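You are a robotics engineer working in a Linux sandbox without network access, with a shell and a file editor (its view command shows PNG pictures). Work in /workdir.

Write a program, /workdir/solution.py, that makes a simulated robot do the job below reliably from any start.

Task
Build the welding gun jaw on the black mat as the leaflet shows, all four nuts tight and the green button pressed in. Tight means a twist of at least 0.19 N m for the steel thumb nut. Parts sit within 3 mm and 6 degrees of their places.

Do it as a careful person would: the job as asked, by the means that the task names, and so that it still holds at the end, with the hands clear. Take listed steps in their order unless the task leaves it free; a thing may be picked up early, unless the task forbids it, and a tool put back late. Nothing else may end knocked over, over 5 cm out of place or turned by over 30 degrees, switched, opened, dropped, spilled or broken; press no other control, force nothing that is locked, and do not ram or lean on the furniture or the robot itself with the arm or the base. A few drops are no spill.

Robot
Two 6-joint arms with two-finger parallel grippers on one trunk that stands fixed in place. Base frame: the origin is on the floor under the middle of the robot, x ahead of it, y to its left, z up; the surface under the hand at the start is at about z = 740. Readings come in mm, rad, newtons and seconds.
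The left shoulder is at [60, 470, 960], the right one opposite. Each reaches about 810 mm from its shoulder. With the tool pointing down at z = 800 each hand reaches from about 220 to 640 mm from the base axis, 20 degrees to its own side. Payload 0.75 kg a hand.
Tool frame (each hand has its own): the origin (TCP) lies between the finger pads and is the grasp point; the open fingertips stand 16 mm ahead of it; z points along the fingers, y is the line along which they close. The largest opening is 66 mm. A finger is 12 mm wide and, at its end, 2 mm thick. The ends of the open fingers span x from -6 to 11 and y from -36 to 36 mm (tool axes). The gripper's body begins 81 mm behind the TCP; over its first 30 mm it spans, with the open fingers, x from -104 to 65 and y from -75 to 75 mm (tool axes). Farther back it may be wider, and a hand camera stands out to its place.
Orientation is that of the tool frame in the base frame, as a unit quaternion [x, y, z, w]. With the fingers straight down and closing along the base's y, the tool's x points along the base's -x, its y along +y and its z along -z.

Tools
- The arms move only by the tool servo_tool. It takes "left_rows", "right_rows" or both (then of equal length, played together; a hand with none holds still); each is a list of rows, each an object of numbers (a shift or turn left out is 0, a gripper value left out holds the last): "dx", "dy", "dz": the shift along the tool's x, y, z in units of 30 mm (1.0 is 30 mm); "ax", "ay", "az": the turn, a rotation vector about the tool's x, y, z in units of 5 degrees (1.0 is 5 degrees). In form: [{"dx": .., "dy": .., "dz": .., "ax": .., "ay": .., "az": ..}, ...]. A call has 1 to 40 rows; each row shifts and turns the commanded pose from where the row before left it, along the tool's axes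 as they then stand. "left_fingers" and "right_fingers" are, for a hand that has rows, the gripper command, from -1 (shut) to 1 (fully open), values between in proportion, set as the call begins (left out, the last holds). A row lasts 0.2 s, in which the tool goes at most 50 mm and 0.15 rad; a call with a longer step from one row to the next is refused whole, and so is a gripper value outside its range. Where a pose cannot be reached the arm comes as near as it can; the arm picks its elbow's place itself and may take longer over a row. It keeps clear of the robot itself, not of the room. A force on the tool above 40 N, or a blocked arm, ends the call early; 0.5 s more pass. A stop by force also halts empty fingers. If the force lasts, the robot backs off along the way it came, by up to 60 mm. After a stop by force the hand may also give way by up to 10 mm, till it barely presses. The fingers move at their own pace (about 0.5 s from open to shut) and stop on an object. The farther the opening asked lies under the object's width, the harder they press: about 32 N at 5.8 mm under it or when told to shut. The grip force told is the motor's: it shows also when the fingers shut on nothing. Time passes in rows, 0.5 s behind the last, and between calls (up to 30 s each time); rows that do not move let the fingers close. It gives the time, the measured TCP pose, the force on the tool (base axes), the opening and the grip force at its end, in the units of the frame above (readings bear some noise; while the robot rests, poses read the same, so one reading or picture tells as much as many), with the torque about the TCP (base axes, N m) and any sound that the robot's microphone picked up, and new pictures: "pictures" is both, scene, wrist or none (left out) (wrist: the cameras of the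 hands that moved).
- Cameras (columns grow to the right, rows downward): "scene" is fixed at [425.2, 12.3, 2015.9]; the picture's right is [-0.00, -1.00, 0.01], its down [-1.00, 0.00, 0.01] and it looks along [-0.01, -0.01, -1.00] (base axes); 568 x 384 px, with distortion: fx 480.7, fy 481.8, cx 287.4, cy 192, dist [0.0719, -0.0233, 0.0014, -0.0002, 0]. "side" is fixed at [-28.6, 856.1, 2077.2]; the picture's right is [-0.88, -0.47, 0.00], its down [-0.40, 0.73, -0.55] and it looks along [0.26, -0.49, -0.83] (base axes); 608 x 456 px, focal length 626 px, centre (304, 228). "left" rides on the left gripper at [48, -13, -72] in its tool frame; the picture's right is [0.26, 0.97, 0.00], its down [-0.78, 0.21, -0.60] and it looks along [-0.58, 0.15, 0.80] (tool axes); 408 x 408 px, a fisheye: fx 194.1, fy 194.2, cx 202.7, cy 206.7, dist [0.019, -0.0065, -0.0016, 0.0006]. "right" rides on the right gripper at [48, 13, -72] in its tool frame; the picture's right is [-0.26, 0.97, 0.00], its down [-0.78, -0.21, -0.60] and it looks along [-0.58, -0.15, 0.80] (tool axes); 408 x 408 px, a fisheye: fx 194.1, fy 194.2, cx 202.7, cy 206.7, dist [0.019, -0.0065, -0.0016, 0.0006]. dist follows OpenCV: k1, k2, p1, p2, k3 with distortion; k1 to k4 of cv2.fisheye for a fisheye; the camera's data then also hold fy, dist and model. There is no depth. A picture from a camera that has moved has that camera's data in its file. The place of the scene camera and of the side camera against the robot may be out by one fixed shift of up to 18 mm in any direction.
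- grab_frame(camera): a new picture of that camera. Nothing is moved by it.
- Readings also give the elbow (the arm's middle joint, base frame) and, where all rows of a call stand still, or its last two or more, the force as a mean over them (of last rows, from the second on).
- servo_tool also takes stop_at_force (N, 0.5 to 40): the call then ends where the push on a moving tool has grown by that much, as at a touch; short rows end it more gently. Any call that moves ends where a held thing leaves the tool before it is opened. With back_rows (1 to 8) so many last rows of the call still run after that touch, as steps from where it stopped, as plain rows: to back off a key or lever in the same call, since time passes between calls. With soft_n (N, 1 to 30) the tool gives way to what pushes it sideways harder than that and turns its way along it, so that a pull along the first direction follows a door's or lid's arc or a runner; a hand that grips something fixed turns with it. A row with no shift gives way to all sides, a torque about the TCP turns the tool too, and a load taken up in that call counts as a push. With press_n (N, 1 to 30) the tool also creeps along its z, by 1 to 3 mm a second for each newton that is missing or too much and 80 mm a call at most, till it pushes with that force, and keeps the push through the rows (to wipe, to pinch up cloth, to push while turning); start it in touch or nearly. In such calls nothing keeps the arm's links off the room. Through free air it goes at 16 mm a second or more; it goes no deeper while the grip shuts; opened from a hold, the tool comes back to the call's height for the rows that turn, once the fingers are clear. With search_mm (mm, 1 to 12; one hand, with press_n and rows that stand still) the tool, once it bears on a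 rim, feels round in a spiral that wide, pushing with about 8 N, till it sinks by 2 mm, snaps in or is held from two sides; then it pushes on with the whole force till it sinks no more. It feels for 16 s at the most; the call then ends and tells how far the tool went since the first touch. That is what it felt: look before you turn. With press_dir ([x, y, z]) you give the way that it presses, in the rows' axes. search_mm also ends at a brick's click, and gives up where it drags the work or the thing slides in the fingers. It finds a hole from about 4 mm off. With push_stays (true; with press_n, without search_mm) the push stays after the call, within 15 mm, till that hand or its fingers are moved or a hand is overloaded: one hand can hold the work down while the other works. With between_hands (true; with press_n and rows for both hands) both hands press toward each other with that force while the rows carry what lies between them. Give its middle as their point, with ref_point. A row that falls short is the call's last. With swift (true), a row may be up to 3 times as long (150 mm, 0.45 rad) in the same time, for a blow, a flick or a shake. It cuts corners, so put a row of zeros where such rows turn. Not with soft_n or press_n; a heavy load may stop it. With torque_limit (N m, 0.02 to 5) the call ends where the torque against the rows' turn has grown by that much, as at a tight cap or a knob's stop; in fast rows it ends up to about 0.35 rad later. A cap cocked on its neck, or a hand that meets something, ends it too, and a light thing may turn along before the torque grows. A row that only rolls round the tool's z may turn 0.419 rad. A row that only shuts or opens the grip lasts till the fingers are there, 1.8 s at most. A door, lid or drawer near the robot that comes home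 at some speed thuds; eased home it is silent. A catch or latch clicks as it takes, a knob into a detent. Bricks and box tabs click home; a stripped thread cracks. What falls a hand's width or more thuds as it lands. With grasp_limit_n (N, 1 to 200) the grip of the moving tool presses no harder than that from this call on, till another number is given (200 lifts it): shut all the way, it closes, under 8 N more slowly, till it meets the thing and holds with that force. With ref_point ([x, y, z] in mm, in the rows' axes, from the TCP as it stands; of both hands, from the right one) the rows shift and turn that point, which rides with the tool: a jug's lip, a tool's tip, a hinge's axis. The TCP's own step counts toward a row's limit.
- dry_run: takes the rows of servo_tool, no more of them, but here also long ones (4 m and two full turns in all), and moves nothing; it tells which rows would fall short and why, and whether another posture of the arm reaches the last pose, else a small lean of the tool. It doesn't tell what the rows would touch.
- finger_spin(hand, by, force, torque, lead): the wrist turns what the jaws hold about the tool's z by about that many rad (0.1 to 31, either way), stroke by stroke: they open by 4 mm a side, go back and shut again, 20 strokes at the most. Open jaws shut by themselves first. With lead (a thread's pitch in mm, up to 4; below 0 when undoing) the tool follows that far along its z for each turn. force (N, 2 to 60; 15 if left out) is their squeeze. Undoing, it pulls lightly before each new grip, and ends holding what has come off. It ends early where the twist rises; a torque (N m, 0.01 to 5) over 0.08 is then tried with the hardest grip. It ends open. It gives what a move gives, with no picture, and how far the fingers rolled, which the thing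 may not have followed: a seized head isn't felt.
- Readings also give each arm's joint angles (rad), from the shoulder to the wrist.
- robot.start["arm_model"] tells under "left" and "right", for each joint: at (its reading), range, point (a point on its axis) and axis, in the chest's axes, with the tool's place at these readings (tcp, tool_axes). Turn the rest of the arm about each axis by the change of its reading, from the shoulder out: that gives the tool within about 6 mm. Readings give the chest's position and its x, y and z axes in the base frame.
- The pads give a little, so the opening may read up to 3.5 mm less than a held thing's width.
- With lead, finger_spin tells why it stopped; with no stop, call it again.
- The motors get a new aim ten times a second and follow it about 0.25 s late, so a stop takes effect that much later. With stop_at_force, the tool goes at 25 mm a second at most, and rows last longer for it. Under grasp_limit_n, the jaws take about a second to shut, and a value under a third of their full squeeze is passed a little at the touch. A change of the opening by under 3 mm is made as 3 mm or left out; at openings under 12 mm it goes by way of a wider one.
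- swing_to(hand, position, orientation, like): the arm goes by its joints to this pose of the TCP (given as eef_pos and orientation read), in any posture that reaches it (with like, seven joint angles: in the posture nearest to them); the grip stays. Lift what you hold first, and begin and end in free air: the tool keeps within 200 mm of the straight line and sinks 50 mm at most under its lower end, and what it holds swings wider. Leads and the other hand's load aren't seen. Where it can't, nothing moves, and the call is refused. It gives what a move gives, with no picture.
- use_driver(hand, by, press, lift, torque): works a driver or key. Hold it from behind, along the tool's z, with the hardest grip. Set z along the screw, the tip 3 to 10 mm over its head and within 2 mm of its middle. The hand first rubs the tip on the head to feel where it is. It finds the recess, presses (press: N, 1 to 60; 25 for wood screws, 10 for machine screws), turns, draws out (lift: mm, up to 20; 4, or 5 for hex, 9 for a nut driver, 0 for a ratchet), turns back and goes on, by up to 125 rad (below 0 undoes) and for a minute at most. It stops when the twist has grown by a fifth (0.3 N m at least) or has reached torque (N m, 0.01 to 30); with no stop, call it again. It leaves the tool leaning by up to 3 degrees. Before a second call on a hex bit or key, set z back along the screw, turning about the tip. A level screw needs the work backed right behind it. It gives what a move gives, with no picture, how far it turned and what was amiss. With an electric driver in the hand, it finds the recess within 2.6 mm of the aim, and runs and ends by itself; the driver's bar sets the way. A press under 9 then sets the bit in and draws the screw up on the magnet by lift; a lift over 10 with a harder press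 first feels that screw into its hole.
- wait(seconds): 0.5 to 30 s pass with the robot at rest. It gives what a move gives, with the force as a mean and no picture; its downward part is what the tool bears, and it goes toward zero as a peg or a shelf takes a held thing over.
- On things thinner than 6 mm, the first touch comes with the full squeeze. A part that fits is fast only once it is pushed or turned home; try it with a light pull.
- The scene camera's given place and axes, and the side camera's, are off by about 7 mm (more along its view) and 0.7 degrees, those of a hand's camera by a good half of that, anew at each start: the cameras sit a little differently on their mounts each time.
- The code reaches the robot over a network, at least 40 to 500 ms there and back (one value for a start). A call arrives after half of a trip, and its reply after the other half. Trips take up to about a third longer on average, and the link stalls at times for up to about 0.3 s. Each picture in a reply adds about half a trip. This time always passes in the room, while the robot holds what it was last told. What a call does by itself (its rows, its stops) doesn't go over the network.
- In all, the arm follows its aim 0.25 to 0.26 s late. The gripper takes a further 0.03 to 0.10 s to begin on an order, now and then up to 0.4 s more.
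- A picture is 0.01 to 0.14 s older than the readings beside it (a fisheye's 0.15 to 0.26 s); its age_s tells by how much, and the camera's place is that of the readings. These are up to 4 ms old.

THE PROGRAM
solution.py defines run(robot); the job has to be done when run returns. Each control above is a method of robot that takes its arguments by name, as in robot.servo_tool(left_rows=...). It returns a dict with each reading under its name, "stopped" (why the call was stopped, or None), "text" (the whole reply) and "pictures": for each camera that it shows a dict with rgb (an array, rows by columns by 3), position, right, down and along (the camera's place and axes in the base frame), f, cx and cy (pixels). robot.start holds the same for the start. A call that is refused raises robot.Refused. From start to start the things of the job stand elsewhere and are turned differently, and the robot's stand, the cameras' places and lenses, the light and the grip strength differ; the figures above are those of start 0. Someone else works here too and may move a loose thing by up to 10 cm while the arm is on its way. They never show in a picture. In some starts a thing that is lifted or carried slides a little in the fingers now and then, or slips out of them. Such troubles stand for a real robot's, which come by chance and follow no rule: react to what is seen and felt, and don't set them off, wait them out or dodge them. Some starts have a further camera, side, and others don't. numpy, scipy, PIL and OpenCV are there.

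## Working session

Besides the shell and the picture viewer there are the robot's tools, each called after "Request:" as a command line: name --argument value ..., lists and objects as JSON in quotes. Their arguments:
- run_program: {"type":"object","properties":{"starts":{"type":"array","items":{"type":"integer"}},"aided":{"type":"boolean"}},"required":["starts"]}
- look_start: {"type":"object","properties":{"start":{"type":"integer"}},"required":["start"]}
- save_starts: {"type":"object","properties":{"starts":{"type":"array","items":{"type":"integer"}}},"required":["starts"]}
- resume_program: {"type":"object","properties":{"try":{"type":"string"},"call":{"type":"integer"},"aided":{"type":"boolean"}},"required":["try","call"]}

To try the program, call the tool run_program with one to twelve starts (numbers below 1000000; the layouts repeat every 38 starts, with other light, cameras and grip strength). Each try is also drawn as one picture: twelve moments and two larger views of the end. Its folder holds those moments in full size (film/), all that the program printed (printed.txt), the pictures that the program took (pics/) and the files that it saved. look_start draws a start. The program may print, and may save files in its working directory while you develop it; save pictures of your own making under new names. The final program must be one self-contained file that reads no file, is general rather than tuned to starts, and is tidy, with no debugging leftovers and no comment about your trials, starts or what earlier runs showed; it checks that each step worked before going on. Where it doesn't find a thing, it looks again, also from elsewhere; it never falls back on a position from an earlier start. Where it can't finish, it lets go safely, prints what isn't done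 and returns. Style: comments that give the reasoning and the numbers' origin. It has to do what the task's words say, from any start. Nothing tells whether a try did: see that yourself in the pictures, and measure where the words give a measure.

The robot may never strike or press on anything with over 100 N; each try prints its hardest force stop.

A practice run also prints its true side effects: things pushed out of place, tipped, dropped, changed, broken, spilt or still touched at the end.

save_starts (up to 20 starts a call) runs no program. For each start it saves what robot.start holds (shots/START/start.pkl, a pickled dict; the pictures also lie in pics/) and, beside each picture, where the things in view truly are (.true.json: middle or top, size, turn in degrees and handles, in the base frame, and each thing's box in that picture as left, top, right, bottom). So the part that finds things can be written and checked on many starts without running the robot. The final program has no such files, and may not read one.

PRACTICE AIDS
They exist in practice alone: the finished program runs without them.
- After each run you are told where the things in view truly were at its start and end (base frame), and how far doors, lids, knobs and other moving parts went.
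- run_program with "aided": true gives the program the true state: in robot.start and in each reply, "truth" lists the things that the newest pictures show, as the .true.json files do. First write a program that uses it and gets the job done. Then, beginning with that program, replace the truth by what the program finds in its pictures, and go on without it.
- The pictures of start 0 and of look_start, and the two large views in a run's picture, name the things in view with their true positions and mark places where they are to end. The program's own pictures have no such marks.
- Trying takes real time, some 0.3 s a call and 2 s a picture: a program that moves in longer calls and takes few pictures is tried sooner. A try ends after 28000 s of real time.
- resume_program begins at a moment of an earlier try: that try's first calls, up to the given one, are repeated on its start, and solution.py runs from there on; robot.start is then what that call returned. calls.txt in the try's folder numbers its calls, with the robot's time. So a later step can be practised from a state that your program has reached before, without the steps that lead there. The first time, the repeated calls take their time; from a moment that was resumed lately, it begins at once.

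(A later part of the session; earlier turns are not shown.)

```bash
cd /workdir; cat src/a_geometry.py src/c_parts.py
```

```text
import itertools

import cv2
import numpy as np
from scipy.spatial import ConvexHull

# ----------------------------------------------------------------------------------------------
# Rigid motions. Lengths are mm, angles rad, poses 4 x 4 matrices.
# ----------------------------------------------------------------------------------------------
X, Y, Z = np.eye(3)
DEG = np.pi / 180
TABLE = 740.0  # the bench top, from the task's description


def norm(v):
    return np.linalg.norm(v, axis=-1)


def unit(v):
    v = np.asarray(v, float)
    return v / (norm(v)[..., None] + 1e-12)


def wrap(angle):
    return (angle + np.pi) % (2 * np.pi) - np.pi


def rot(v):
    return cv2.Rodrigues(np.asarray(v, float))[0]


def rotvec(R):
    v = np.array([R[2, 1] - R[1, 2], R[0, 2] - R[2, 0], R[1, 0] - R[0, 1]]) / 2
    s, c = norm(v), (np.trace(R[:3, :3]) - 1) / 2
    if s < 1e-6 and c < 0:
        return cv2.Rodrigues(np.ascontiguousarray(R[:3, :3]))[0].ravel()
    return v * (np.arctan2(s, c) / s if s > 1e-12 else 1.0)


def angle_between(a, b):
    return np.arctan2(norm(np.cross(a, b)), np.dot(a, b))


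def turn_onto(a, b):
    """The least rotation that takes direction a onto b."""
    axis = np.cross(a, b)
    if norm(axis) < 1e-9:
        axis = np.cross(a, X if abs(unit(a)[0]) < 0.9 else Y)
    return rot(unit(axis) * angle_between(a, b))


def pose(p=(0, 0, 0), R=None):
    T = np.eye(4)
    T[:3, 3] = p
    if R is not None:
        T[:3, :3] = R
    return T


def flat_pose(x, y, z, yaw=0.0):
    return pose((x, y, z), rot(Z * yaw))


def inverse(T):
    return pose(-T[:3, :3].T @ T[:3, 3], T[:3, :3].T)


def apply(T, points):
    return np.asarray(points, float) @ T[:3, :3].T + T[:3, 3]


def shifted(T, by):
    return pose(T[:3, 3] + by, T[:3, :3])


def nudged(T, step):
    """T shifted by step[:3] and turned by step[3:] about its own origin, in the outer axes."""
    return pose(T[:3, 3] + step[:3], rot(step[3:]) @ T[:3, :3])


def gap(T, U):
    """The step for which nudged(T, step) is U."""
    return np.r_[U[:3, 3] - T[:3, 3], rotvec(U[:3, :3] @ T[:3, :3].T)]


def heading(T):
    return np.arctan2(T[1, 0], T[0, 0])


def cross_matrix(v):
    return np.array([[0, -v[2], v[1]], [v[2], 0, -v[0]], [-v[1], v[0], 0.0]])


# ----------------------------------------------------------------------------------------------
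# Shapes: unions of convex solids, with the lines that a camera sees of them.
# ----------------------------------------------------------------------------------------------
class Piece:
    """One convex solid or one mark on a face.

    planes: rows (n, d), inside where n.x <= d.   creases: rows (point, tangent, n1, n2) along the
    edges between two faces.   limbs: rows (axis point, axis, radius) of round walls, whose outline
    depends on the viewer.   skin: rows (point, normal) on the surface.
    """

    def __init__(self, paint, planes=None, creases=(), limbs=(), skin=(), bore=None):
        self.paint, self.planes, self.bore = paint, planes, bore
        self.creases = np.vstack(creases) if len(creases) else np.zeros((0, 12))
        self.limbs = np.vstack(limbs) if len(limbs) else np.zeros((0, 7))
        self.skin = np.vstack(skin) if len(skin) else np.zeros((0, 6))


def columns(points, *others):
    return np.hstack([points] + [np.broadcast_to(o, (len(points), np.shape(o)[-1])) for o in others])


def along(a, b, step, least=1):
    n = max(least, int(norm(b - a) / step + 0.37))
    return a + (np.arange(n)[:, None] + 0.5) / n * (b - a)


def circle(axis, n):
    u = unit(np.cross(axis, Y if abs(axis[1]) < 0.9 else X))
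    a = (np.arange(n)[:, None] + 0.5) * 2 * np.pi / n
    return np.cos(a) * u + np.sin(a) * np.cross(axis, u)


def prism(lower, upper, paint, step=4.0):
    """The solid between two level, convex, anticlockwise rings of corners."""
    lower, upper = np.array(lower, float), np.array(upper, float)
    sides = unit(np.cross(np.roll(lower, -1, 0) - lower, upper - lower))
    planes = np.vstack([np.c_[sides, (sides * lower).sum(1)], [*Z, upper[0, 2]], [*-Z, -lower[0, 2]]])
    creases, skin = [], []
    for i, side in enumerate(sides):
        j = (i + 1) % len(sides)
        for ring, face in ((lower, -Z), (upper, Z)):
            creases.append(columns(along(ring[i], ring[j], step), unit(ring[j] - ring[i]), side, face))
        creases.append(columns(along(lower[i], upper[i], step), unit(upper[i] - lower[i]), side, sides[i - 1]))
        for a in along(lower[i], upper[i], 1.5 * step):
            b = lower[j] + (upper[j] - lower[j]) * (a[2] - lower[0, 2]) / (upper[0, 2] - lower[0, 2])
            skin.append(columns(along(a, b, 1.5 * step), side))
    for ring, face in ((lower, -Z), (upper, Z)):
        low, high = ring.min(0), ring.max(0)
        grid = (along(low * X, high * X, 1.5 * step)[:, None] + along(low * Y, high * Y, 1.5 * step)).reshape(-1, 3) + low * Z
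        skin.append(columns(grid[(grid @ sides.T < planes[:-2, 3] - 1).all(1)], face))
    return Piece(paint, planes, creases, skin=skin)


def slab(outline, z0, z1, paint, step=4.0):
    return prism([(x, y, z0) for x, y in outline], [(x, y, z1) for x, y in outline], paint, step)


def rectangle(x0, x1, y0, y1, z):
    y0, y1 = sorted((y0, y1))
    return [(x0, y0, z), (x1, y0, z), (x1, y1, z), (x0, y1, z)]


def box(x0, x1, y0, y1, z0, z1, paint, step=4.0):
    return prism(rectangle(x0, x1, y0, y1, z0), rectangle(x0, x1, y0, y1, z1), paint, step)


def rod(a, b, radius, paint, rims=(True, True), step=2.5):
    a, b = np.array(a, float), np.array(b, float)
    axis = unit(b - a)
    sides = circle(axis, 10)
    planes = np.vstack([np.c_[sides, sides @ a + radius * np.cos(np.pi / 10)], [*axis, axis @ b], [*-axis, -axis @ a]])
    out = circle(axis, max(12, int(2 * np.pi * radius / step + 0.37)))
    creases, skin = [], [columns(c + radius * sides, sides) for c in along(a, b, 2 * step)]
    for end, face, has_rim in ((a, -axis, rims[0]), (b, axis, rims[1])):
        if has_rim:
            creases.append(columns(end + radius * out, np.cross(axis, out), out, face))
            skin += [columns(end + share * radius * sides, face) for share in (0.3, 0.78)]
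    return Piece(paint, planes, creases, [columns(along(a, b, step, 2), axis, [radius])], skin)


def post(x, y, z0, z1, diameter, paint, rims=(True, True)):
    return rod((x, y, z0), (x, y, z1), diameter / 2, paint, rims)


def tube(path, radius, paint):
    return [rod(a, b, radius, paint, (False, False), 4.0) for a, b in zip(path, path[1:])]


def hole(x, y, z0, z1, diameter, through=True):
    out = circle(Z, max(12, int(np.pi * diameter / 2.5 + 0.37)))
    faces = ((z1, Z), (z0, -Z)) if through else ((z1, Z),)
    creases = [columns((x, y, z) + diameter / 2 * out, np.cross(Z, out), n, n) for z, n in faces]
    return Piece("hole", creases=creases, bore=(x, y, z0, z1, diameter / 2))


def lump(points, paint):
    """The convex hull of some points, as an obstacle without lines of its own."""
    faces = ConvexHull(points).equations * [1, 1, 1, -1]
    _, first = np.unique(np.round(faces, 4), axis=0, return_index=True)
    piece = Piece(paint, faces[first])
    piece.corners = np.array(points, float)
    return piece


class Shape:
    def __init__(self, *pieces):
        self.pieces = pieces
        self.bores = [p.bore for p in pieces if p.bore]
        self.creases = np.vstack([p.creases for p in pieces])
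        self.limbs = np.vstack([p.limbs for p in pieces])
        self.crease_piece = np.concatenate([np.full(len(p.creases), i) for i, p in enumerate(pieces)])
        self.limb_piece = np.concatenate([np.full(len(p.limbs), i) for i, p in enumerate(pieces)])
        solids = [p.planes for p in pieces if p.planes is not None]
        most = max(map(len, solids))
        self.planes = np.array([np.vstack([s, np.repeat(s[:1], most - len(s), 0)]) for s in solids])
        skin = np.vstack([p.skin for p in pieces])
        paint = np.concatenate([np.full(len(p.skin), p.paint, object) for p in pieces])
        bare = self.depth(skin[:, :3] + 0.8 * skin[:, 3:]) > 0
        for x, y, _, _, radius in self.bores:
            bare &= norm(skin[:, :2] - (x, y)) > radius + 0.7
        self.skin, self.paint = skin[bare], paint[bare]
        self.cloud = np.vstack([skin[:, :3], self.creases[:, :3]] + [getattr(p, "corners", np.zeros((0, 3))) for p in pieces])
        self.middle = (self.cloud.min(0) + self.cloud.max(0)) / 2
        self.radius = norm(self.cloud - self.middle).max()

    def depth(self, points):
        """Distance to the nearest solid, below zero inside (an underestimate off corners)."""
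        heights = points @ self.planes[..., :3].reshape(-1, 3).T - self.planes[..., 3].ravel()
        return heights.reshape(len(points), *self.planes.shape[:2]).max(2).min(1)

    def sunk(self, points, depth):
        """Which points lie at least this deep in a solid (below zero: that near to one), and not in a hole."""
        inside = self.depth(points) < -depth
        for x, y, _, _, radius in self.bores:
            inside &= norm(points[:, :2] - (x, y)) > radius + depth
        return inside

    def hides(self, points, eye, margin=-0.35):
        """Which points lie behind or in a solid as seen from eye (all in the shape's frame)."""
        hidden = np.zeros(len(points), bool)
        sight = eye - points
        share = np.clip(((self.middle - points) * sight).sum(1) / (sight ** 2).sum(1), 0, 1)
        near = norm(points + share[:, None] * sight - self.middle) < self.radius + abs(margin) + 1
        if near.any():
            normals, size = self.planes[..., :3].reshape(-1, 3).T, (near.sum(), *self.planes.shape[:2])
            room = (self.planes[..., 3].ravel() + margin - points[near] @ normals).reshape(size)
            rate = (sight[near] @ normals).reshape(size)
            share = room / np.where(np.abs(rate) < 1e-9, 1e-9, rate)
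            enters = np.where(rate < -1e-9, share, 0).max(2)
            leaves = np.where(rate >= -1e-9, share, 1).min(2)
            hidden[near] = (np.maximum(enters, 0) < np.minimum(leaves, 1)).any(1)
        return hidden

    def lines(self, eye):
        """Points, tangents, outward directions, piece numbers and is-outline flags facing eye."""
        P, T, N1, N2 = np.split(self.creases, 4, 1)
        sight = unit(eye - P)
        front1, front2 = (sight * N1).sum(1) > 0.02, (sight * N2).sum(1) > 0.02
        C, A, r = self.limbs[:, :3], self.limbs[:, 3:6], self.limbs[:, 6:]
        towards = eye - C
        towards -= (towards * A).sum(1, keepdims=True) * A
        sine = np.minimum(r / (norm(towards)[:, None] + 1e-9), 1)
        forward, aside = unit(towards) * sine, np.cross(A, unit(towards)) * np.sqrt(1 - sine ** 2)
        outside = sine[:, 0] < 0.9
        return dict(
            points=np.vstack([P, C + r * (forward + aside), C + r * (forward - aside)]),
            tangents=np.vstack([T, A, A]),
            outward=np.vstack([N1 + N2, forward + aside, forward - aside]),
            piece=np.r_[self.crease_piece, self.limb_piece, self.limb_piece],
            outline=np.r_[front1 != front2, outside, outside],
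            facing=np.r_[front1 | front2, outside, outside])


# ----------------------------------------------------------------------------------------------
# The parts, as measured in hand-camera pictures. Rounded edges make small parts look about 0.4 mm
# thinner than they are; the sizes here are the ones that a picture shows. A part's frame has its
# origin under its main hole; when built in, x points to the robot's right, y away from it, z up.
# ----------------------------------------------------------------------------------------------
STUDS = dict(A=(0.0, 0.0), B=(95.0, 0.0), P=(120.0, 50.0), C=(-5.0, 100.0))
LEVER_HOLE, BUTTON_HOLE = (120.0, 100.0), (50.0, 95.0)
STUD_TOP = 62.0
PLATE = [(-25, -16.6), (130, -16.6), (147.8, 1.2), (147.8, 66.6), (95.3, 119), (-10, 119), (-25, 104)]
TRAY_PEGS = [(-85 + 50 * k, 12) for k in range(3)] + [(-86, -38.5)] + [(-80 + 53 * k, -90) for k in range(4)]
TRAY_STANDS = [(-75, 75, 25), (0, 75, 25), (75, 75, 15), (75, 20, 15)]  # bars: middle and half length


class Kind:
    """A sort of thing. rests: the rotations in which it lies still on a level top.

    Turned parts have a profile of (z0, z1, diameter) steps; any turn about their z is as good as another.
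    """

    def __init__(self, name, pieces, count=1, profile=None, grips=(), two_faced=False, rests=(np.eye(3),), mass=0.0):
        self.name, self.count, self.profile, self.grips, self.two_faced, self.mass = name, count, profile, grips, two_faced, mass
        self.shape = Shape(*pieces)
        self.rests = list(rests)
        self.height = self.shape.cloud[:, 2].max()

    def resting(self, R, x, y, level):
        """The pose with rotation R whose middle is over (x, y) and whose lowest point is on level."""
        middle = R @ self.shape.middle
        return pose((x - middle[0], y - middle[1], level - (self.shape.cloud @ R[2]).min()), R)


def turned(name, count, profile, bore, paint, leans):
    """A turned part; leans are the angles of its axis from upright at which it rests."""
    widest = max(profile, key=lambda step: step[2])
    pieces = [post(0, 0, z0, z1, d, paint, (True, d == widest[2])) for z0, z1, d in profile]
    pieces += [hole(0, 0, 0, profile[-1][1], bore)] if bore else []
    return Kind(name, pieces, count, profile, two_faced=len(profile) == 1, rests=[rot(Y * a * DEG) for a in leans])


def copper(path, tip):
    """A bent copper tube at half the block's height, and the brass tip at its end."""
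    path = [np.array([x, y, 9.0]) for x, y in path + [tip]]
    return tube(path[:-1], 7.8, "copper") + tube(path[-2:], 7.3, "brass")


def sheet_on_stand(width, height, lean):
    """A sheet that leans back from its lower edge; only its own four edges count as lines."""
    depth = height * np.sin(lean)
    wedge = prism(rectangle(-width / 2, width / 2, 0, depth + 30, 0),
                  rectangle(-width / 2, width / 2, depth, depth + 2, height * np.cos(lean)), "paper", 12)
    wedge.creases = wedge.creases[wedge.creases[:, :3] @ wedge.planes[0, :3] > -0.1]
    return wedge


# Grips of the parts that are not turned: a point between the pads, and the width along y there.
BASE = Kind("base plate", [slab(PLATE, 0, 8, "blue")] + [post(x, y, 8, STUD_TOP, 7.4, "steel") for x, y in STUDS.values()])
MAT = Kind("mat", [box(-175, 175, -90, 90, 0, 1.8, "black", 9)])
TRAY = Kind("tray", [box(-110, 110, -115, 115, 0, 17.6, "grey", 7), hole(-25, -38.4, 0, 17.6, 6.7, False),
                     hole(45, -38.4, 0, 17.6, 12.7, False)] + [post(x, y, 17.6, 23.3, 6.2, "grey", (False, True)) for x, y in TRAY_PEGS]
            + [box(x - 6, x + 6, y - half, y + half, 17.6, 25.8, "grey") for x, y, half in TRAY_STANDS])
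RACK = Kind("rack", [box(x - 6, x + 6, -48, 48, 0, 12, "grey") for x in (-30, 30)] + [box(-24, 24, -3, 3, 0, 6, "grey")])
LEAFLET = Kind("leaflet", [sheet_on_stand(420, 297, 30 * DEG)])
STRIP = Kind("brown strip", [box(-65, 65, -14.9, 14.9, 0, 6, "brown"), hole(-47.5, 0, 0, 6, 14.2), hole(47.5, 0, 0, 6, 14.2)],
             2, grips=[((x, 0, 3), 30) for x in (0, -12, 12)], two_faced=True)
STRAIGHT = Kind("straight arm", [box(-17.4, 135, -14.9, 14.9, 0, 17.6, "steel"), hole(0, 0, 0, 17.6, 13.8), hole(95, 0, 0, 17.6, 13.8)]
                + copper([(135, 0), (252, 0), (261, 4), (264, 13)], (264, 27)), grips=[((x, 0, 9), 30) for x in (106,)], mass=0.42)
HOOKED = Kind("hooked arm", [slab([(-71, -16), (31, -16), (35, -12), (35, 12), (31, 16), (-71, 16), (-75, 12), (-75, -12)], 0, 17.6, "steel"),
                             hole(0, 0, 0, 17.6, 18.6), box(-11, 11, 15, 60, 0, 5.8, "steel"), hole(0, 50, 0, 5.8, 6.3)]
              + copper([(35, 0), (52, 2), (80, 28), (96, 35), (114, 37), (130, 31), (140, 20), (141, 8)], (141, -7)),
              grips=[((x, 0, 9), 32) for x in (23,)], mass=0.4)
CYLINDER = Kind("air cylinder", [box(16, 26, -13.5, 13.5, 0, 27.4, "black", 3), box(26, 77, -12.3, 12.3, 1.4, 26, "steel", 3),
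                                 box(77, 87.5, -13.5, 13.5, 0, 27.4, "black", 3), post(0, 0, 0, 11.5, 21.8, "black"), hole(0, 0, 0, 11.5, 9.6),
                                 post(125, 0, 12, 20, 17, "steel"), hole(125, 0, 12, 20, 8), rod((87.5, 0, 15), (117, 0, 15), 2.9, "steel", (False, False))],
                grips=[((x, 0, 14), 25) for x in (52, 44, 60)], rests=[rot(X * a * np.pi / 2) for a in (0, 1, -1, 2)], mass=0.12)
TOP = Kind("handle plate", [slab(PLATE, 0, 7.7, "blue"), box(31.4, 86.6, 39, 57.2, 7.7, 38.5, "black"), hole(*BUTTON_HOLE, 0, 7.7, 12.2)]
           + [hole(x, y, 0, 7.7, 8.6) for x, y in STUDS.values()], grips=[((59, 48, 23), 19)], mass=0.4)
WHITE_WASHER = turned("white washer", 2, [(0, 6, 48)], 18.4, "white", [0])
BROWN_WASHER = turned("brown washer", 2, [(0, 5, 24)], 9, "brown", [0])
BUSH = turned("brass bush", 1, [(0, 29.5, 17.5)], 8.6, "brass", [0, 90])
SLEEVE = turned("white sleeve", 2, [(0, 29.7, 12.7)], 8, "white", [0, 90])
SPACER = turned("black spacer", 1, [(0, 17.6, 17.5)], 9, "black", [0, 90])
NUT = turned("thumb nut", 4, [(0, 4.6, 17), (4.6, 15.4, 24.2)], 9, "steel", [0, 90, 180])
PIN = turned("link pin", 1, [(0, 14, 5.6), (14, 22.6, 13.6)], None, "steel", [0, 74, 90, 180])
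BUTTON = turned("green button", 1, [(0, 6.8, 11.3), (6.8, 17, 19.6)], None, "green", [0, 90, 180])
SMALL = (BUSH, SLEEVE, SPACER, NUT, PIN, BUTTON, WHITE_WASHER, BROWN_WASHER)
MOVABLE = SMALL + (STRIP, STRAIGHT, HOOKED, CYLINDER, TOP)

# The gripper in the tool frame, measured from its own camera and from the other hand's. The
# fingers (y from half the opening) taper to a tip 10 mm wide whose middle is at x = 3.4.
TIP_Z, PAD_X = 17.8, 3.4
FINGERS = {side: Shape(prism(rectangle(-22.1, 19.8, side * 5.6, side * 26.8, -40), rectangle(-1.5, 8.3, 0, side * 1.9, TIP_Z), "black", 2.5),
                       rod((16.7, side * 6, -48.5), (16.7, side * 25.7, -48.5), 10.7, "black"),
                       box(-29, 21, side * 5.6, side * 26, -75, -40, "black", 8)) for side in (1, -1)}
BODY = Shape(box(-23, 23, -47, 47, -81, -64, "black", 9), box(-23, 23, -75, 75, -111, -81, "black", 9),
             box(-25, 25, -25, 25, -215, -111, "black", 12), box(-108, -23, -24, 24, -138, -78, "black", 12))
LENS_BOX = Shape(box(-12, 12, -12, 12, -24, -1, "black", 6))
PLATFORM = Shape(box(-300, 182, -610, 610, 770, 835, "black", 60))  # the robot's own, in the base frame

# How each paint looks beside the bench's wood: log(red / green), log(blue / green) and log brightness,
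# less the wood's. Given are a face that looks up, a wall in the shade, and the scatter about them.
PAINTS = dict(
    wood=((0, 0, 0.08), (0.03, -0.04, -0.45), (0.04, 0.06, 0.15)),
    black=((-0.18, 0.29, -0.75), (0, 0.05, -1.9), (0.08, 0.14, 0.22)),
    blue=((-0.45, 0.6, -0.2), (-0.65, 0.72, -1.5), (0.13, 0.1, 0.25)),
    brass=((0, -0.42, 0), (0.18, -0.85, -0.9), (0.1, 0.17, 0.3)),
    brown=((0.15, 0.13, -0.38), (0.2, 0.03, -1.1), (0.07, 0.08, 0.2)),
    copper=((0.29, -0.16, -0.1), (0.37, -0.24, -0.7), (0.09, 0.11, 0.3)),
    green=((-0.97, -0.29, -0.5), (-0.66, -0.46, -1.3), (0.25, 0.18, 0.3)),
    grey=((-0.22, 0.32, 0.08), (-0.12, 0.23, -0.9), (0.04, 0.06, 0.15)),
    steel=((-0.21, 0.3, 0.42), (-0.03, 0.08, -0.55), (0.06, 0.09, 0.25)),
    white=((-0.2, 0.28, 0.4), (-0.1, 0.19, -0.35), (0.05, 0.07, 0.2)),
    paper=((-0.12, 0.17, 0.1), (-0.3, 0.35, -0.7), (0.08, 0.09, 0.25)))
```

```bash
cd /workdir; cat src/e_arm.py src/f_eyes.py
```

```text
# ----------------------------------------------------------------------------------------------
# The arms. Link lengths and ranges are those of robot.start["arm_model"].
# ----------------------------------------------------------------------------------------------
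ELBOW = np.array([59.55, 0, 300])
UPPER_ARM, KINK, FOREARM, HAND = norm(ELBOW), np.arctan2(ELBOW[0], ELBOW[2]), 300.0, 199.8
# A little inside the ranges, and away from a straight elbow or wrist, where rows fall short.
LOWEST = np.array([-170, -95, 11.2 + 19, -120, 14, -168]) * DEG
HIGHEST = np.array([170, 66, 165, 120, 121, 168]) * DEG
OPEN = 66.0
DOWN = np.diag([-1.0, 1, -1])


class Trouble(Exception):
    """A step has not worked; whoever catches this looks again."""


def quaternion_to_matrix(q):
    q = unit(q) * np.sign(q[3] or 1)
    return rot(unit(q[:3]) * 2 * np.arctan2(norm(q[:3]), q[3]))


def matrix_to_quaternion(R):
    v = rotvec(R)
    return [*(unit(v) * np.sin(norm(v) / 2)), np.cos(norm(v) / 2)]


class Tool(Frame):
    """Where a tool truly is, given its joint readings.

    The readings miss the truth by six joint offsets, four joints' sag under gravity and a shifted,
    tilted shoulder mount. What these leave (about 1 mm) is this frame's own error, which holds
    nearby and fades as the arm moves on.
    """
    LOCAL = spread(0.9, 0.22)

    class Errors:
        def __init__(self, belief):
            self.values = np.zeros(16)
            belief.add(self, np.diag(np.r_[np.array([1.8, 1.8, 1.8, 2.5, 2, 2, 0.5, 0.5, 0.5, 0.5]) * DEG, 3, 3, 3, [0.4 * DEG] * 3] ** 2))

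        def absorb(self, step):
            self.values += step

    def __init__(self, belief, shoulder, q):
        super().__init__(belief, None, self.LOCAL)
        self.shoulder, self.q, self.rest, self.errors = shoulder, q, np.zeros(6), self.Errors(belief)
        self.payload = 0.0  # kg between the fingers
        self.absorb(np.zeros(6))

    def chain(self, q):
        """The pose that joint angles q give a flawless arm, and each joint's place and axis."""
        waist = rot(Z * q[0])
        upper = waist @ rot(Y * q[1])
        lower = upper @ rot(Y * q[2])
        rolled = lower @ rot(Z * q[3])
        R = rolled @ rot(Y * q[4]) @ rot(Z * q[5])
        elbow = self.shoulder + upper @ ELBOW
        wrist = elbow + FOREARM * lower[:, 2]
        return (pose(wrist + HAND * R[:, 2], R), np.array([self.shoulder, self.shoulder, elbow, wrist, wrist, wrist]),
                np.array([Z, waist[:, 1], upper[:, 1], lower[:, 2], rolled[:, 1], R[:, 2]]))

    def solve(self, T):
        """The flawless arm's joint angles for one or many poses, elbow up (straight if out of reach)."""
        x, y, z = np.moveaxis(T[..., :3, 3] - HAND * T[..., :3, 2] - self.shoulder, -1, 0)
        bend = np.arccos(np.clip((x * x + y * y + z * z - UPPER_ARM ** 2 - FOREARM ** 2) / (2 * UPPER_ARM * FOREARM), -1, 1))
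        waist = np.arctan2(y, x)
        pitch = np.arctan2(np.hypot(x, y), z) - np.arctan2(FOREARM * np.sin(bend), UPPER_ARM + FOREARM * np.cos(bend)) + bend
        side = np.stack([-np.sin(waist), np.cos(waist), 0 * waist], -1)
        ahead = np.stack([np.cos(waist) * np.sin(pitch), np.sin(waist) * np.sin(pitch), np.cos(pitch)], -1)
        M = np.stack([np.cross(side, ahead), side, ahead], -2) @ T[..., :3, :3]
        return np.stack([waist, pitch - bend - KINK, bend + KINK, np.arctan2(M[..., 1, 2], M[..., 0, 2]),
                         np.arccos(np.clip(M[..., 2, 2], -1, 1)), np.arctan2(M[..., 2, 1], -M[..., 2, 0])], -1)

    def loads(self, q, links=1.0):
        """Gravity's torque (N m) on each joint, from the payload and about 0.8, 0.8 and 1 kg in the three links."""
        T, places, axes = self.chain(q)
        centres = np.array([(places[1] + places[2]) / 2, (places[2] + places[3]) / 2, (places[3] + T[:3, 3]) / 2, T[:3, 3]])
        masses = np.c_[links * np.array([[0, 0, 0], [0.8, 0.8, 1], [0, 0.8, 1], [0, 0, 1], [0, 0, 1], [0, 0, 0]]), np.full(6, self.payload)]
        moments = masses @ centres - masses.sum(1, keepdims=True) * places
        return 9.8e-3 * (moments[:, 0] * axes[:, 1] - moments[:, 1] * axes[:, 0])

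    def bent(self, q):
        return self.errors.values[:6] + np.r_[0, self.errors.values[6:10], 0] * self.loads(q)

    def mount(self):
        return nudged(pose(self.shoulder), self.errors.values[10:]) @ pose(-self.shoulder)

    def truly(self, q):
        return nudged(self.mount() @ self.chain(q + self.bent(q))[0], self.rest)

    def readings_for(self, T):
        """The joint readings at which the tool is truly at T."""
        q = self.solve(inverse(self.mount()) @ nudged(T, -self.rest))
        return q - self.bent(q)

    def slack(self, T):
        """How far (rad) the joints stay inside their working ranges at one or many poses; below 0 is out of reach."""
        q = self.solve(inverse(self.mount()) @ T)
        read = q - self.bent(self.q)
        return np.minimum(np.minimum(read - LOWEST, HIGHEST - read).min(-1), q[..., 2] - LOWEST[2])

    def absorb(self, step):
        self.rest = self.rest + step
        self.known = None

    @property
    def T(self):
        if self.known is None:
            self.known = self.truly(self.q)
        return self.known

    def slopes(self):
        J = super().slopes()
        T, places, axes = self.chain(self.q + self.bent(self.q))
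        joints = np.c_[np.cross(axes, T[:3, 3] - places), axes].T
        J[:, self.errors.slot] = np.c_[joints, (joints * self.loads(self.q))[:, 1:5], carry(T[:3, 3] - self.shoulder)]
        return J

    def moved_to(self, q):
        way = norm(q - self.q)
        if way > 1e-4:
            stays = np.exp(-way / (30 * DEG))
            J = np.zeros((6, len(self.belief.P)))
            J[:, self.slot] = stays * np.eye(6)
            self.belief.replace(self, J)
            # The second term is the encoders' step of 0.088 degrees.
            self.loosen((1 - stays ** 2) * self.LOCAL + spread(0.2, 0.04))
            self.q, self.rest, self.known = q, stays * self.rest, None


class Arm:
    """Moves one hand to true poses, allowing for the joints' friction."""

    def __init__(self, robot, belief, side):
        self.robot, self.side = robot, side
        self.sign = 1 if side == "left" else -1
        start = robot.start
        self.tool = Tool(belief, np.array([60.0, 470 * self.sign, 960]), self.angles(start))
        told = pose(start[side + "_eef_pos"], quaternion_to_matrix(start[side + "_orientation"]))
        self.lens_box = inverse(told) @ View(start["pictures"][side]).told
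        self.camera = Frame(belief, self.lens_box, spread((3.2, 2.5, 3.8), 0.35), self.tool)
        self.wood = None  # the bench's colour in this camera
        self.aim = None  # the commanded pose, while it is known
        self.learned, self.droop = np.zeros((2, 6)), np.zeros(6)
        self.lean = np.zeros(6)  # which way each joint was last drawn
        self.held = None
        self.opening = OPEN
        self.read(start)

    def angles(self, reply):
        q = np.array(reply[self.side + "_joint angles"])[[0, 1, 3, 4, 5, 6]]
        return q * [-self.sign, 1, 1, -self.sign, 1, -self.sign]

    def read(self, reply):
        self.reply = reply
        self.tool.moved_to(self.angles(reply))
        self.width = reply[self.side + "_width"]
        self.force = np.array(reply.get(self.side + "_mean force") or reply[self.side + "_force"])
        if reply.get("stopped"):
            self.aim = None
        return reply

    @property
    def T(self):
        return self.tool.T

    @property
    def q(self):
        return self.tool.q

    def radial(self, place):
        """The level direction from the shoulder to a place."""
        return unit((place - self.tool.shoulder) * (1, 1, 0))

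    def within_reach(self, T):
        """T, drawn towards the shoulder as far as the elbow needs it."""
        for _ in range(60):
            if self.tool.solve(inverse(self.tool.mount()) @ T)[2] > LOWEST[2]:
                break
            T = shifted(T, -3 * self.radial(T[:3, 3] - HAND * T[:3, 2]))
        return T

    def by_wrist(self, T, point):
        """The small motion (up or down, and a turn about point) after which T needs only the wrist's joints to move.

        They have far less friction than the shoulder and the elbow.
        """
        present, wanted = (U[:3, 3] - HAND * U[:3, 2] - point for U in (self.T, T))
        rise = (present[2] - np.sqrt(wanted @ wanted - present[:2] @ present[:2])) * Z
        return pose(point + rise, turn_onto(wanted, present - rise)) @ pose(-point)

    def pieces(self, opening):
        """The gripper's shapes with their poses in the tool frame."""
        return [(FINGERS[s], pose((0, s * opening / 2, 0))) for s in (1, -1)] + [(BODY, np.eye(4)), (LENS_BOX, self.lens_box)]

    def play(self, q):
        """Reading minus command of each joint while its angle rises (row 0) or falls (row 1).

        Friction holds a joint anywhere between the two, and grows with the load that it lifts.
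        """
        load = self.tool.loads(q)
        rising = [-0.12, 0.22, -0.1, -0.13, -0.12, -0.2]
        falling = [0.18, 0.55 + 0.24 * load[1], 0.8, 0.13, 0.25, 0.2]
        # The motors allow for the links' weight, but not for the payload's.
        yielding = self.tool.loads(q, 0) * (0, 0.2, 0.4, 0.6, 0.6, 0)
        return (np.array([rising, falling]) + yielding) * DEG + self.learned + self.droop

    def command_for(self, q, before):
        """The commanded joint angles that draw the joints from before to q.

        A joint that hardly has to move keeps its side of the play, since crossing it jolts the arm.
        """
        rising, falling = self.play(q)
        self.lean = np.clip(self.lean + (q - before) / (0.05 * DEG), -1, 1)
        return q - (rising + falling) / 2 - self.lean * (rising - falling) / 2

    def learn(self, q, before):
        """After a free move from before towards q: mends the play of the joints that have moved, or should have."""
        miss = np.clip(self.q - q, -0.8 * DEG, 0.8 * DEG) * (abs(self.lean) == 1) * (np.maximum(abs(self.q - before), abs(q - before)) > 0.15 * DEG)
        self.learned[(self.lean < 0).astype(int), range(6)] += 0.2 * miss
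        self.droop += 0.3 * miss

    def rows(self, aims, pace):
        """Rows that take the command through these poses, at most pace mm or pace / 300 rad each."""
        rows = []
        for aim in aims:
            step = gap(self.aim, aim)
            count = int(max(norm(step[:3]) / pace, norm(step[3:]) / min(pace / 300, 0.14))) + 1
            for _ in range(count):
                R = self.aim[:3, :3]
                rows.append(dict(zip(("dx", "dy", "dz", "ax", "ay", "az"), map(float, np.r_[step[:3] / 30 @ R, step[3:] / (5 * DEG) @ R] / count))))
                self.aim = nudged(self.aim, step / count)
        return rows

    def servo(self, rows, opening=None, **options):
        if opening is not None:
            self.opening = float(np.clip(opening, 0, OPEN))
            options[self.side + "_fingers"] = 2 * self.opening / OPEN - 1
        return self.read(self.robot.servo_tool(**{self.side + "_rows": rows}, **options))

    def swing(self, q):
        """Goes to joint readings q by an absolute order, which also makes the command known again."""
        q = self.command_for(q, self.q)
        aim = self.tool.chain(q)[0]
        like = np.insert(q * [-self.sign, 1, 1, -self.sign, 1, -self.sign], 2, 0)
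        self.aim = aim
        self.read(self.robot.swing_to(hand=self.side, position=list(map(float, aim[:3, 3])),
                                      orientation=list(map(float, matrix_to_quaternion(aim[:3, :3]))), like=list(map(float, like))))

    def follow(self, path, pace=45, picture=False, free=True, **options):
        """Follows a path of joint readings; free says that nothing will touch the hand on the way."""
        if self.aim is None:  # after a stop the command is unknown by as much as the joints' play
            self.lean = np.zeros(6)
            self.swing(self.q)
        start = self.q
        rows = self.rows([self.tool.chain(self.command_for(q, before))[0] for q, before in zip(path, [start] + list(path))], pace)
        rows += [{}] * (2 if picture else 1)  # a fisheye's picture is up to 0.26 s old
        while rows:
            call, rows = rows[:40], rows[40:]
            reply = self.servo(call, pictures="wrist" if picture and not rows else "none", **options)
            if reply["stopped"] and "torque_limit" in options and "torque" in reply["stopped"]:
                break
            if reply["stopped"]:
                raise Trouble(f"the {self.side} hand was stopped: {reply['stopped']}")
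        if free and len(path):
            self.learn(path[-1], start)
        return reply

    def line(self, *poses, step=20.0):
        """Joint readings along straight ways through these true poses, at most step mm apart."""
        path = []
        for T, U in zip((self.T,) + poses, poses):
            way = gap(T, U)
            count = int(max(norm(way[:3]) / step, norm(way[3:]) / max(step / 200, 0.05))) + 1
            path += [self.tool.readings_for(self.within_reach(nudged(T, way * (k + 1) / count))) for k in range(count)]
        return path


# ----------------------------------------------------------------------------------------------
# Following known things in the hand cameras' pictures
# ----------------------------------------------------------------------------------------------
RESTING = spread((0, 0, 0.3), (0.15, 0.15, 0))  # what is open about the height and lean of a thing on a level top
FINGER_KINDS = {side: Kind("finger", shape.pieces) for side, shape in FINGERS.items()}


class Scene(Belief):
    def __init__(self):
        super().__init__()
        self.things, self.views = [], []

    def put(self, kind, T, covariance, parent=None):
        self.things.append(Thing(self, kind, T, covariance, parent))
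        return self.things[-1]

    def forget(self, thing):
        self.things.remove(thing)
        self.remove(thing)

    def all(self, *kinds):
        return [thing for thing in self.things if thing.kind in kinds]

    def one(self, kind):
        return next(iter(self.all(kind)), None)

    def take(self, arm, picture):
        """Makes a view of a picture from this arm's camera at its present pose."""
        view = View(picture)
        view.arm, view.q, view.width, view.frame = arm, arm.q, arm.width, self.snapshot(arm.camera)
        self.screen(view)
        self.views.append(view)
        return view

    def screen(self, view):
        back = inverse(view.arm.camera.local)
        view.screens = [(shape, back @ T, 0.8) for shape, T in view.arm.pieces(view.width)[:3]]

    def drop_views(self):
        """Pictures hold only until something is moved."""
        while self.views:
            self.remove(self.views.pop().frame)

    def sightings(self, view, things, farthest=430, least=6):
        """(view, thing, lines) for those of things that show enough in a view."""
        things = [t for t in things if norm(t.middle - view.eye) < farthest + t.shape.radius]
        tables = [view.lines_of(t.shape, t.T) for t in things]
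        tables = [some(lines, norm(lines["points"] - view.eye) < farthest) for lines in tables]
        if not tables:
            return []
        others = [(t.shape, t.T) for t in self.things if t.kind is not MAT]
        seen = view.sees(np.vstack([lines["points"] for lines in tables]), others)
        parts = np.split(seen, np.cumsum([len(lines["points"]) for lines in tables])[:-1])
        return [(view, t, some(lines, ok)) for t, lines, ok in zip(things, tables, parts) if ok.sum() >= least]

    def fit(self, views, things, width=1.0, **limits):
        """The best match of things to views, or None if none of them shows."""
        sightings = [s for view in views for s in self.sightings(view, [t for t in things if t not in view.used], **limits)]
        if not sightings:
            return None
        match = Match(self, sightings)
        match.search(width)
        return match.refine()

    def calibrate(self, views):
        """Finds a camera's true place on its hand from the fingers' outlines in its pictures."""
        arm = views[0].arm
        for attempt in range(3):
            fingers, sightings = [], []
            for view in views:
                view.screens = []
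                pair = [Thing(self, FINGER_KINDS[s], inverse(arm.camera.local) @ pose((0, s * view.width / 2, 0)), np.zeros((6, 6)), view.frame)
                        for s in (1, -1)]
                for finger in pair:
                    # The finger is exactly known on the tool, so against the camera it has the mount's error.
                    against = arm.tool.slopes_against(arm.camera)
                    lever = arm.tool.T[:3, :3] @ (arm.camera.local @ finger.local)[:3, 3]
                    self.replace(finger, both(arm.camera.T[:3, :3].T) @ carry(lever) @ against)
                    lines = view.lines_of(finger.shape, finger.T)
                    axes = (view.T @ inverse(arm.camera.local))[:3, :3]
                    outward, height = lines["outward"] @ axes, apply(inverse(finger.T), lines["points"])[:, 2]
                    # Only the blade's and the knuckle's outlines stand against the bench.
                    clear = lines["outline"] & ((lines["piece"] == 0) & (height > -30) | (lines["piece"] == 1) & (outward[:, [0, 2]] > 0).all(1))
                    clear[clear] = view.sees(lines["points"][clear], [(f.shape, f.T) for f in pair])
                    sightings.append((view, finger, some(lines, clear)))
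                fingers += pair
            match = Match(self, sightings)
            match.search(1.0 + 0.2 * attempt)
            good = match.refine((2.5, 2, 1.5, 1, 0.8, 0.6)).share() > 0.62
            if good:
                match.keep()
                arm.camera.prior = self.P[arm.camera.slot, arm.camera.slot].copy()
            for finger in fingers:
                self.remove(finger)
            for view in views:
                self.screen(view)
                view.used -= set(fingers)
            if good:
                return match.share()
        return 0

    def steady(self, view, leave_out=()):
        """Corrects a view's pose (and with it the arm's) by the things that are known for sure."""
        things = [t for t in self.things if t.sure and t not in leave_out]
        for width in (1.0, 1.6):
            match = self.fit([view], things, width)
            if match is None:
                return False
            # A thing that has been moved, or is mostly hidden by something unknown, has to stay out of it.
            agreeing = [s for s in match.sightings if match.share(s[1]) > 0.35]
            if match.share() > 0.4 and agreeing:
                if len(agreeing) < len(match.sightings):
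                    steps = [step for step, s in zip(match.steps.reshape(-1, 6), match.sightings) if match.share(s[1]) > 0.35]
                    match = Match(self, agreeing)
                    match.steps = np.concatenate(steps)
                    match.lay()
                    match.refine((0.8, 0.6))
                match.keep()
                return match
        return False
```

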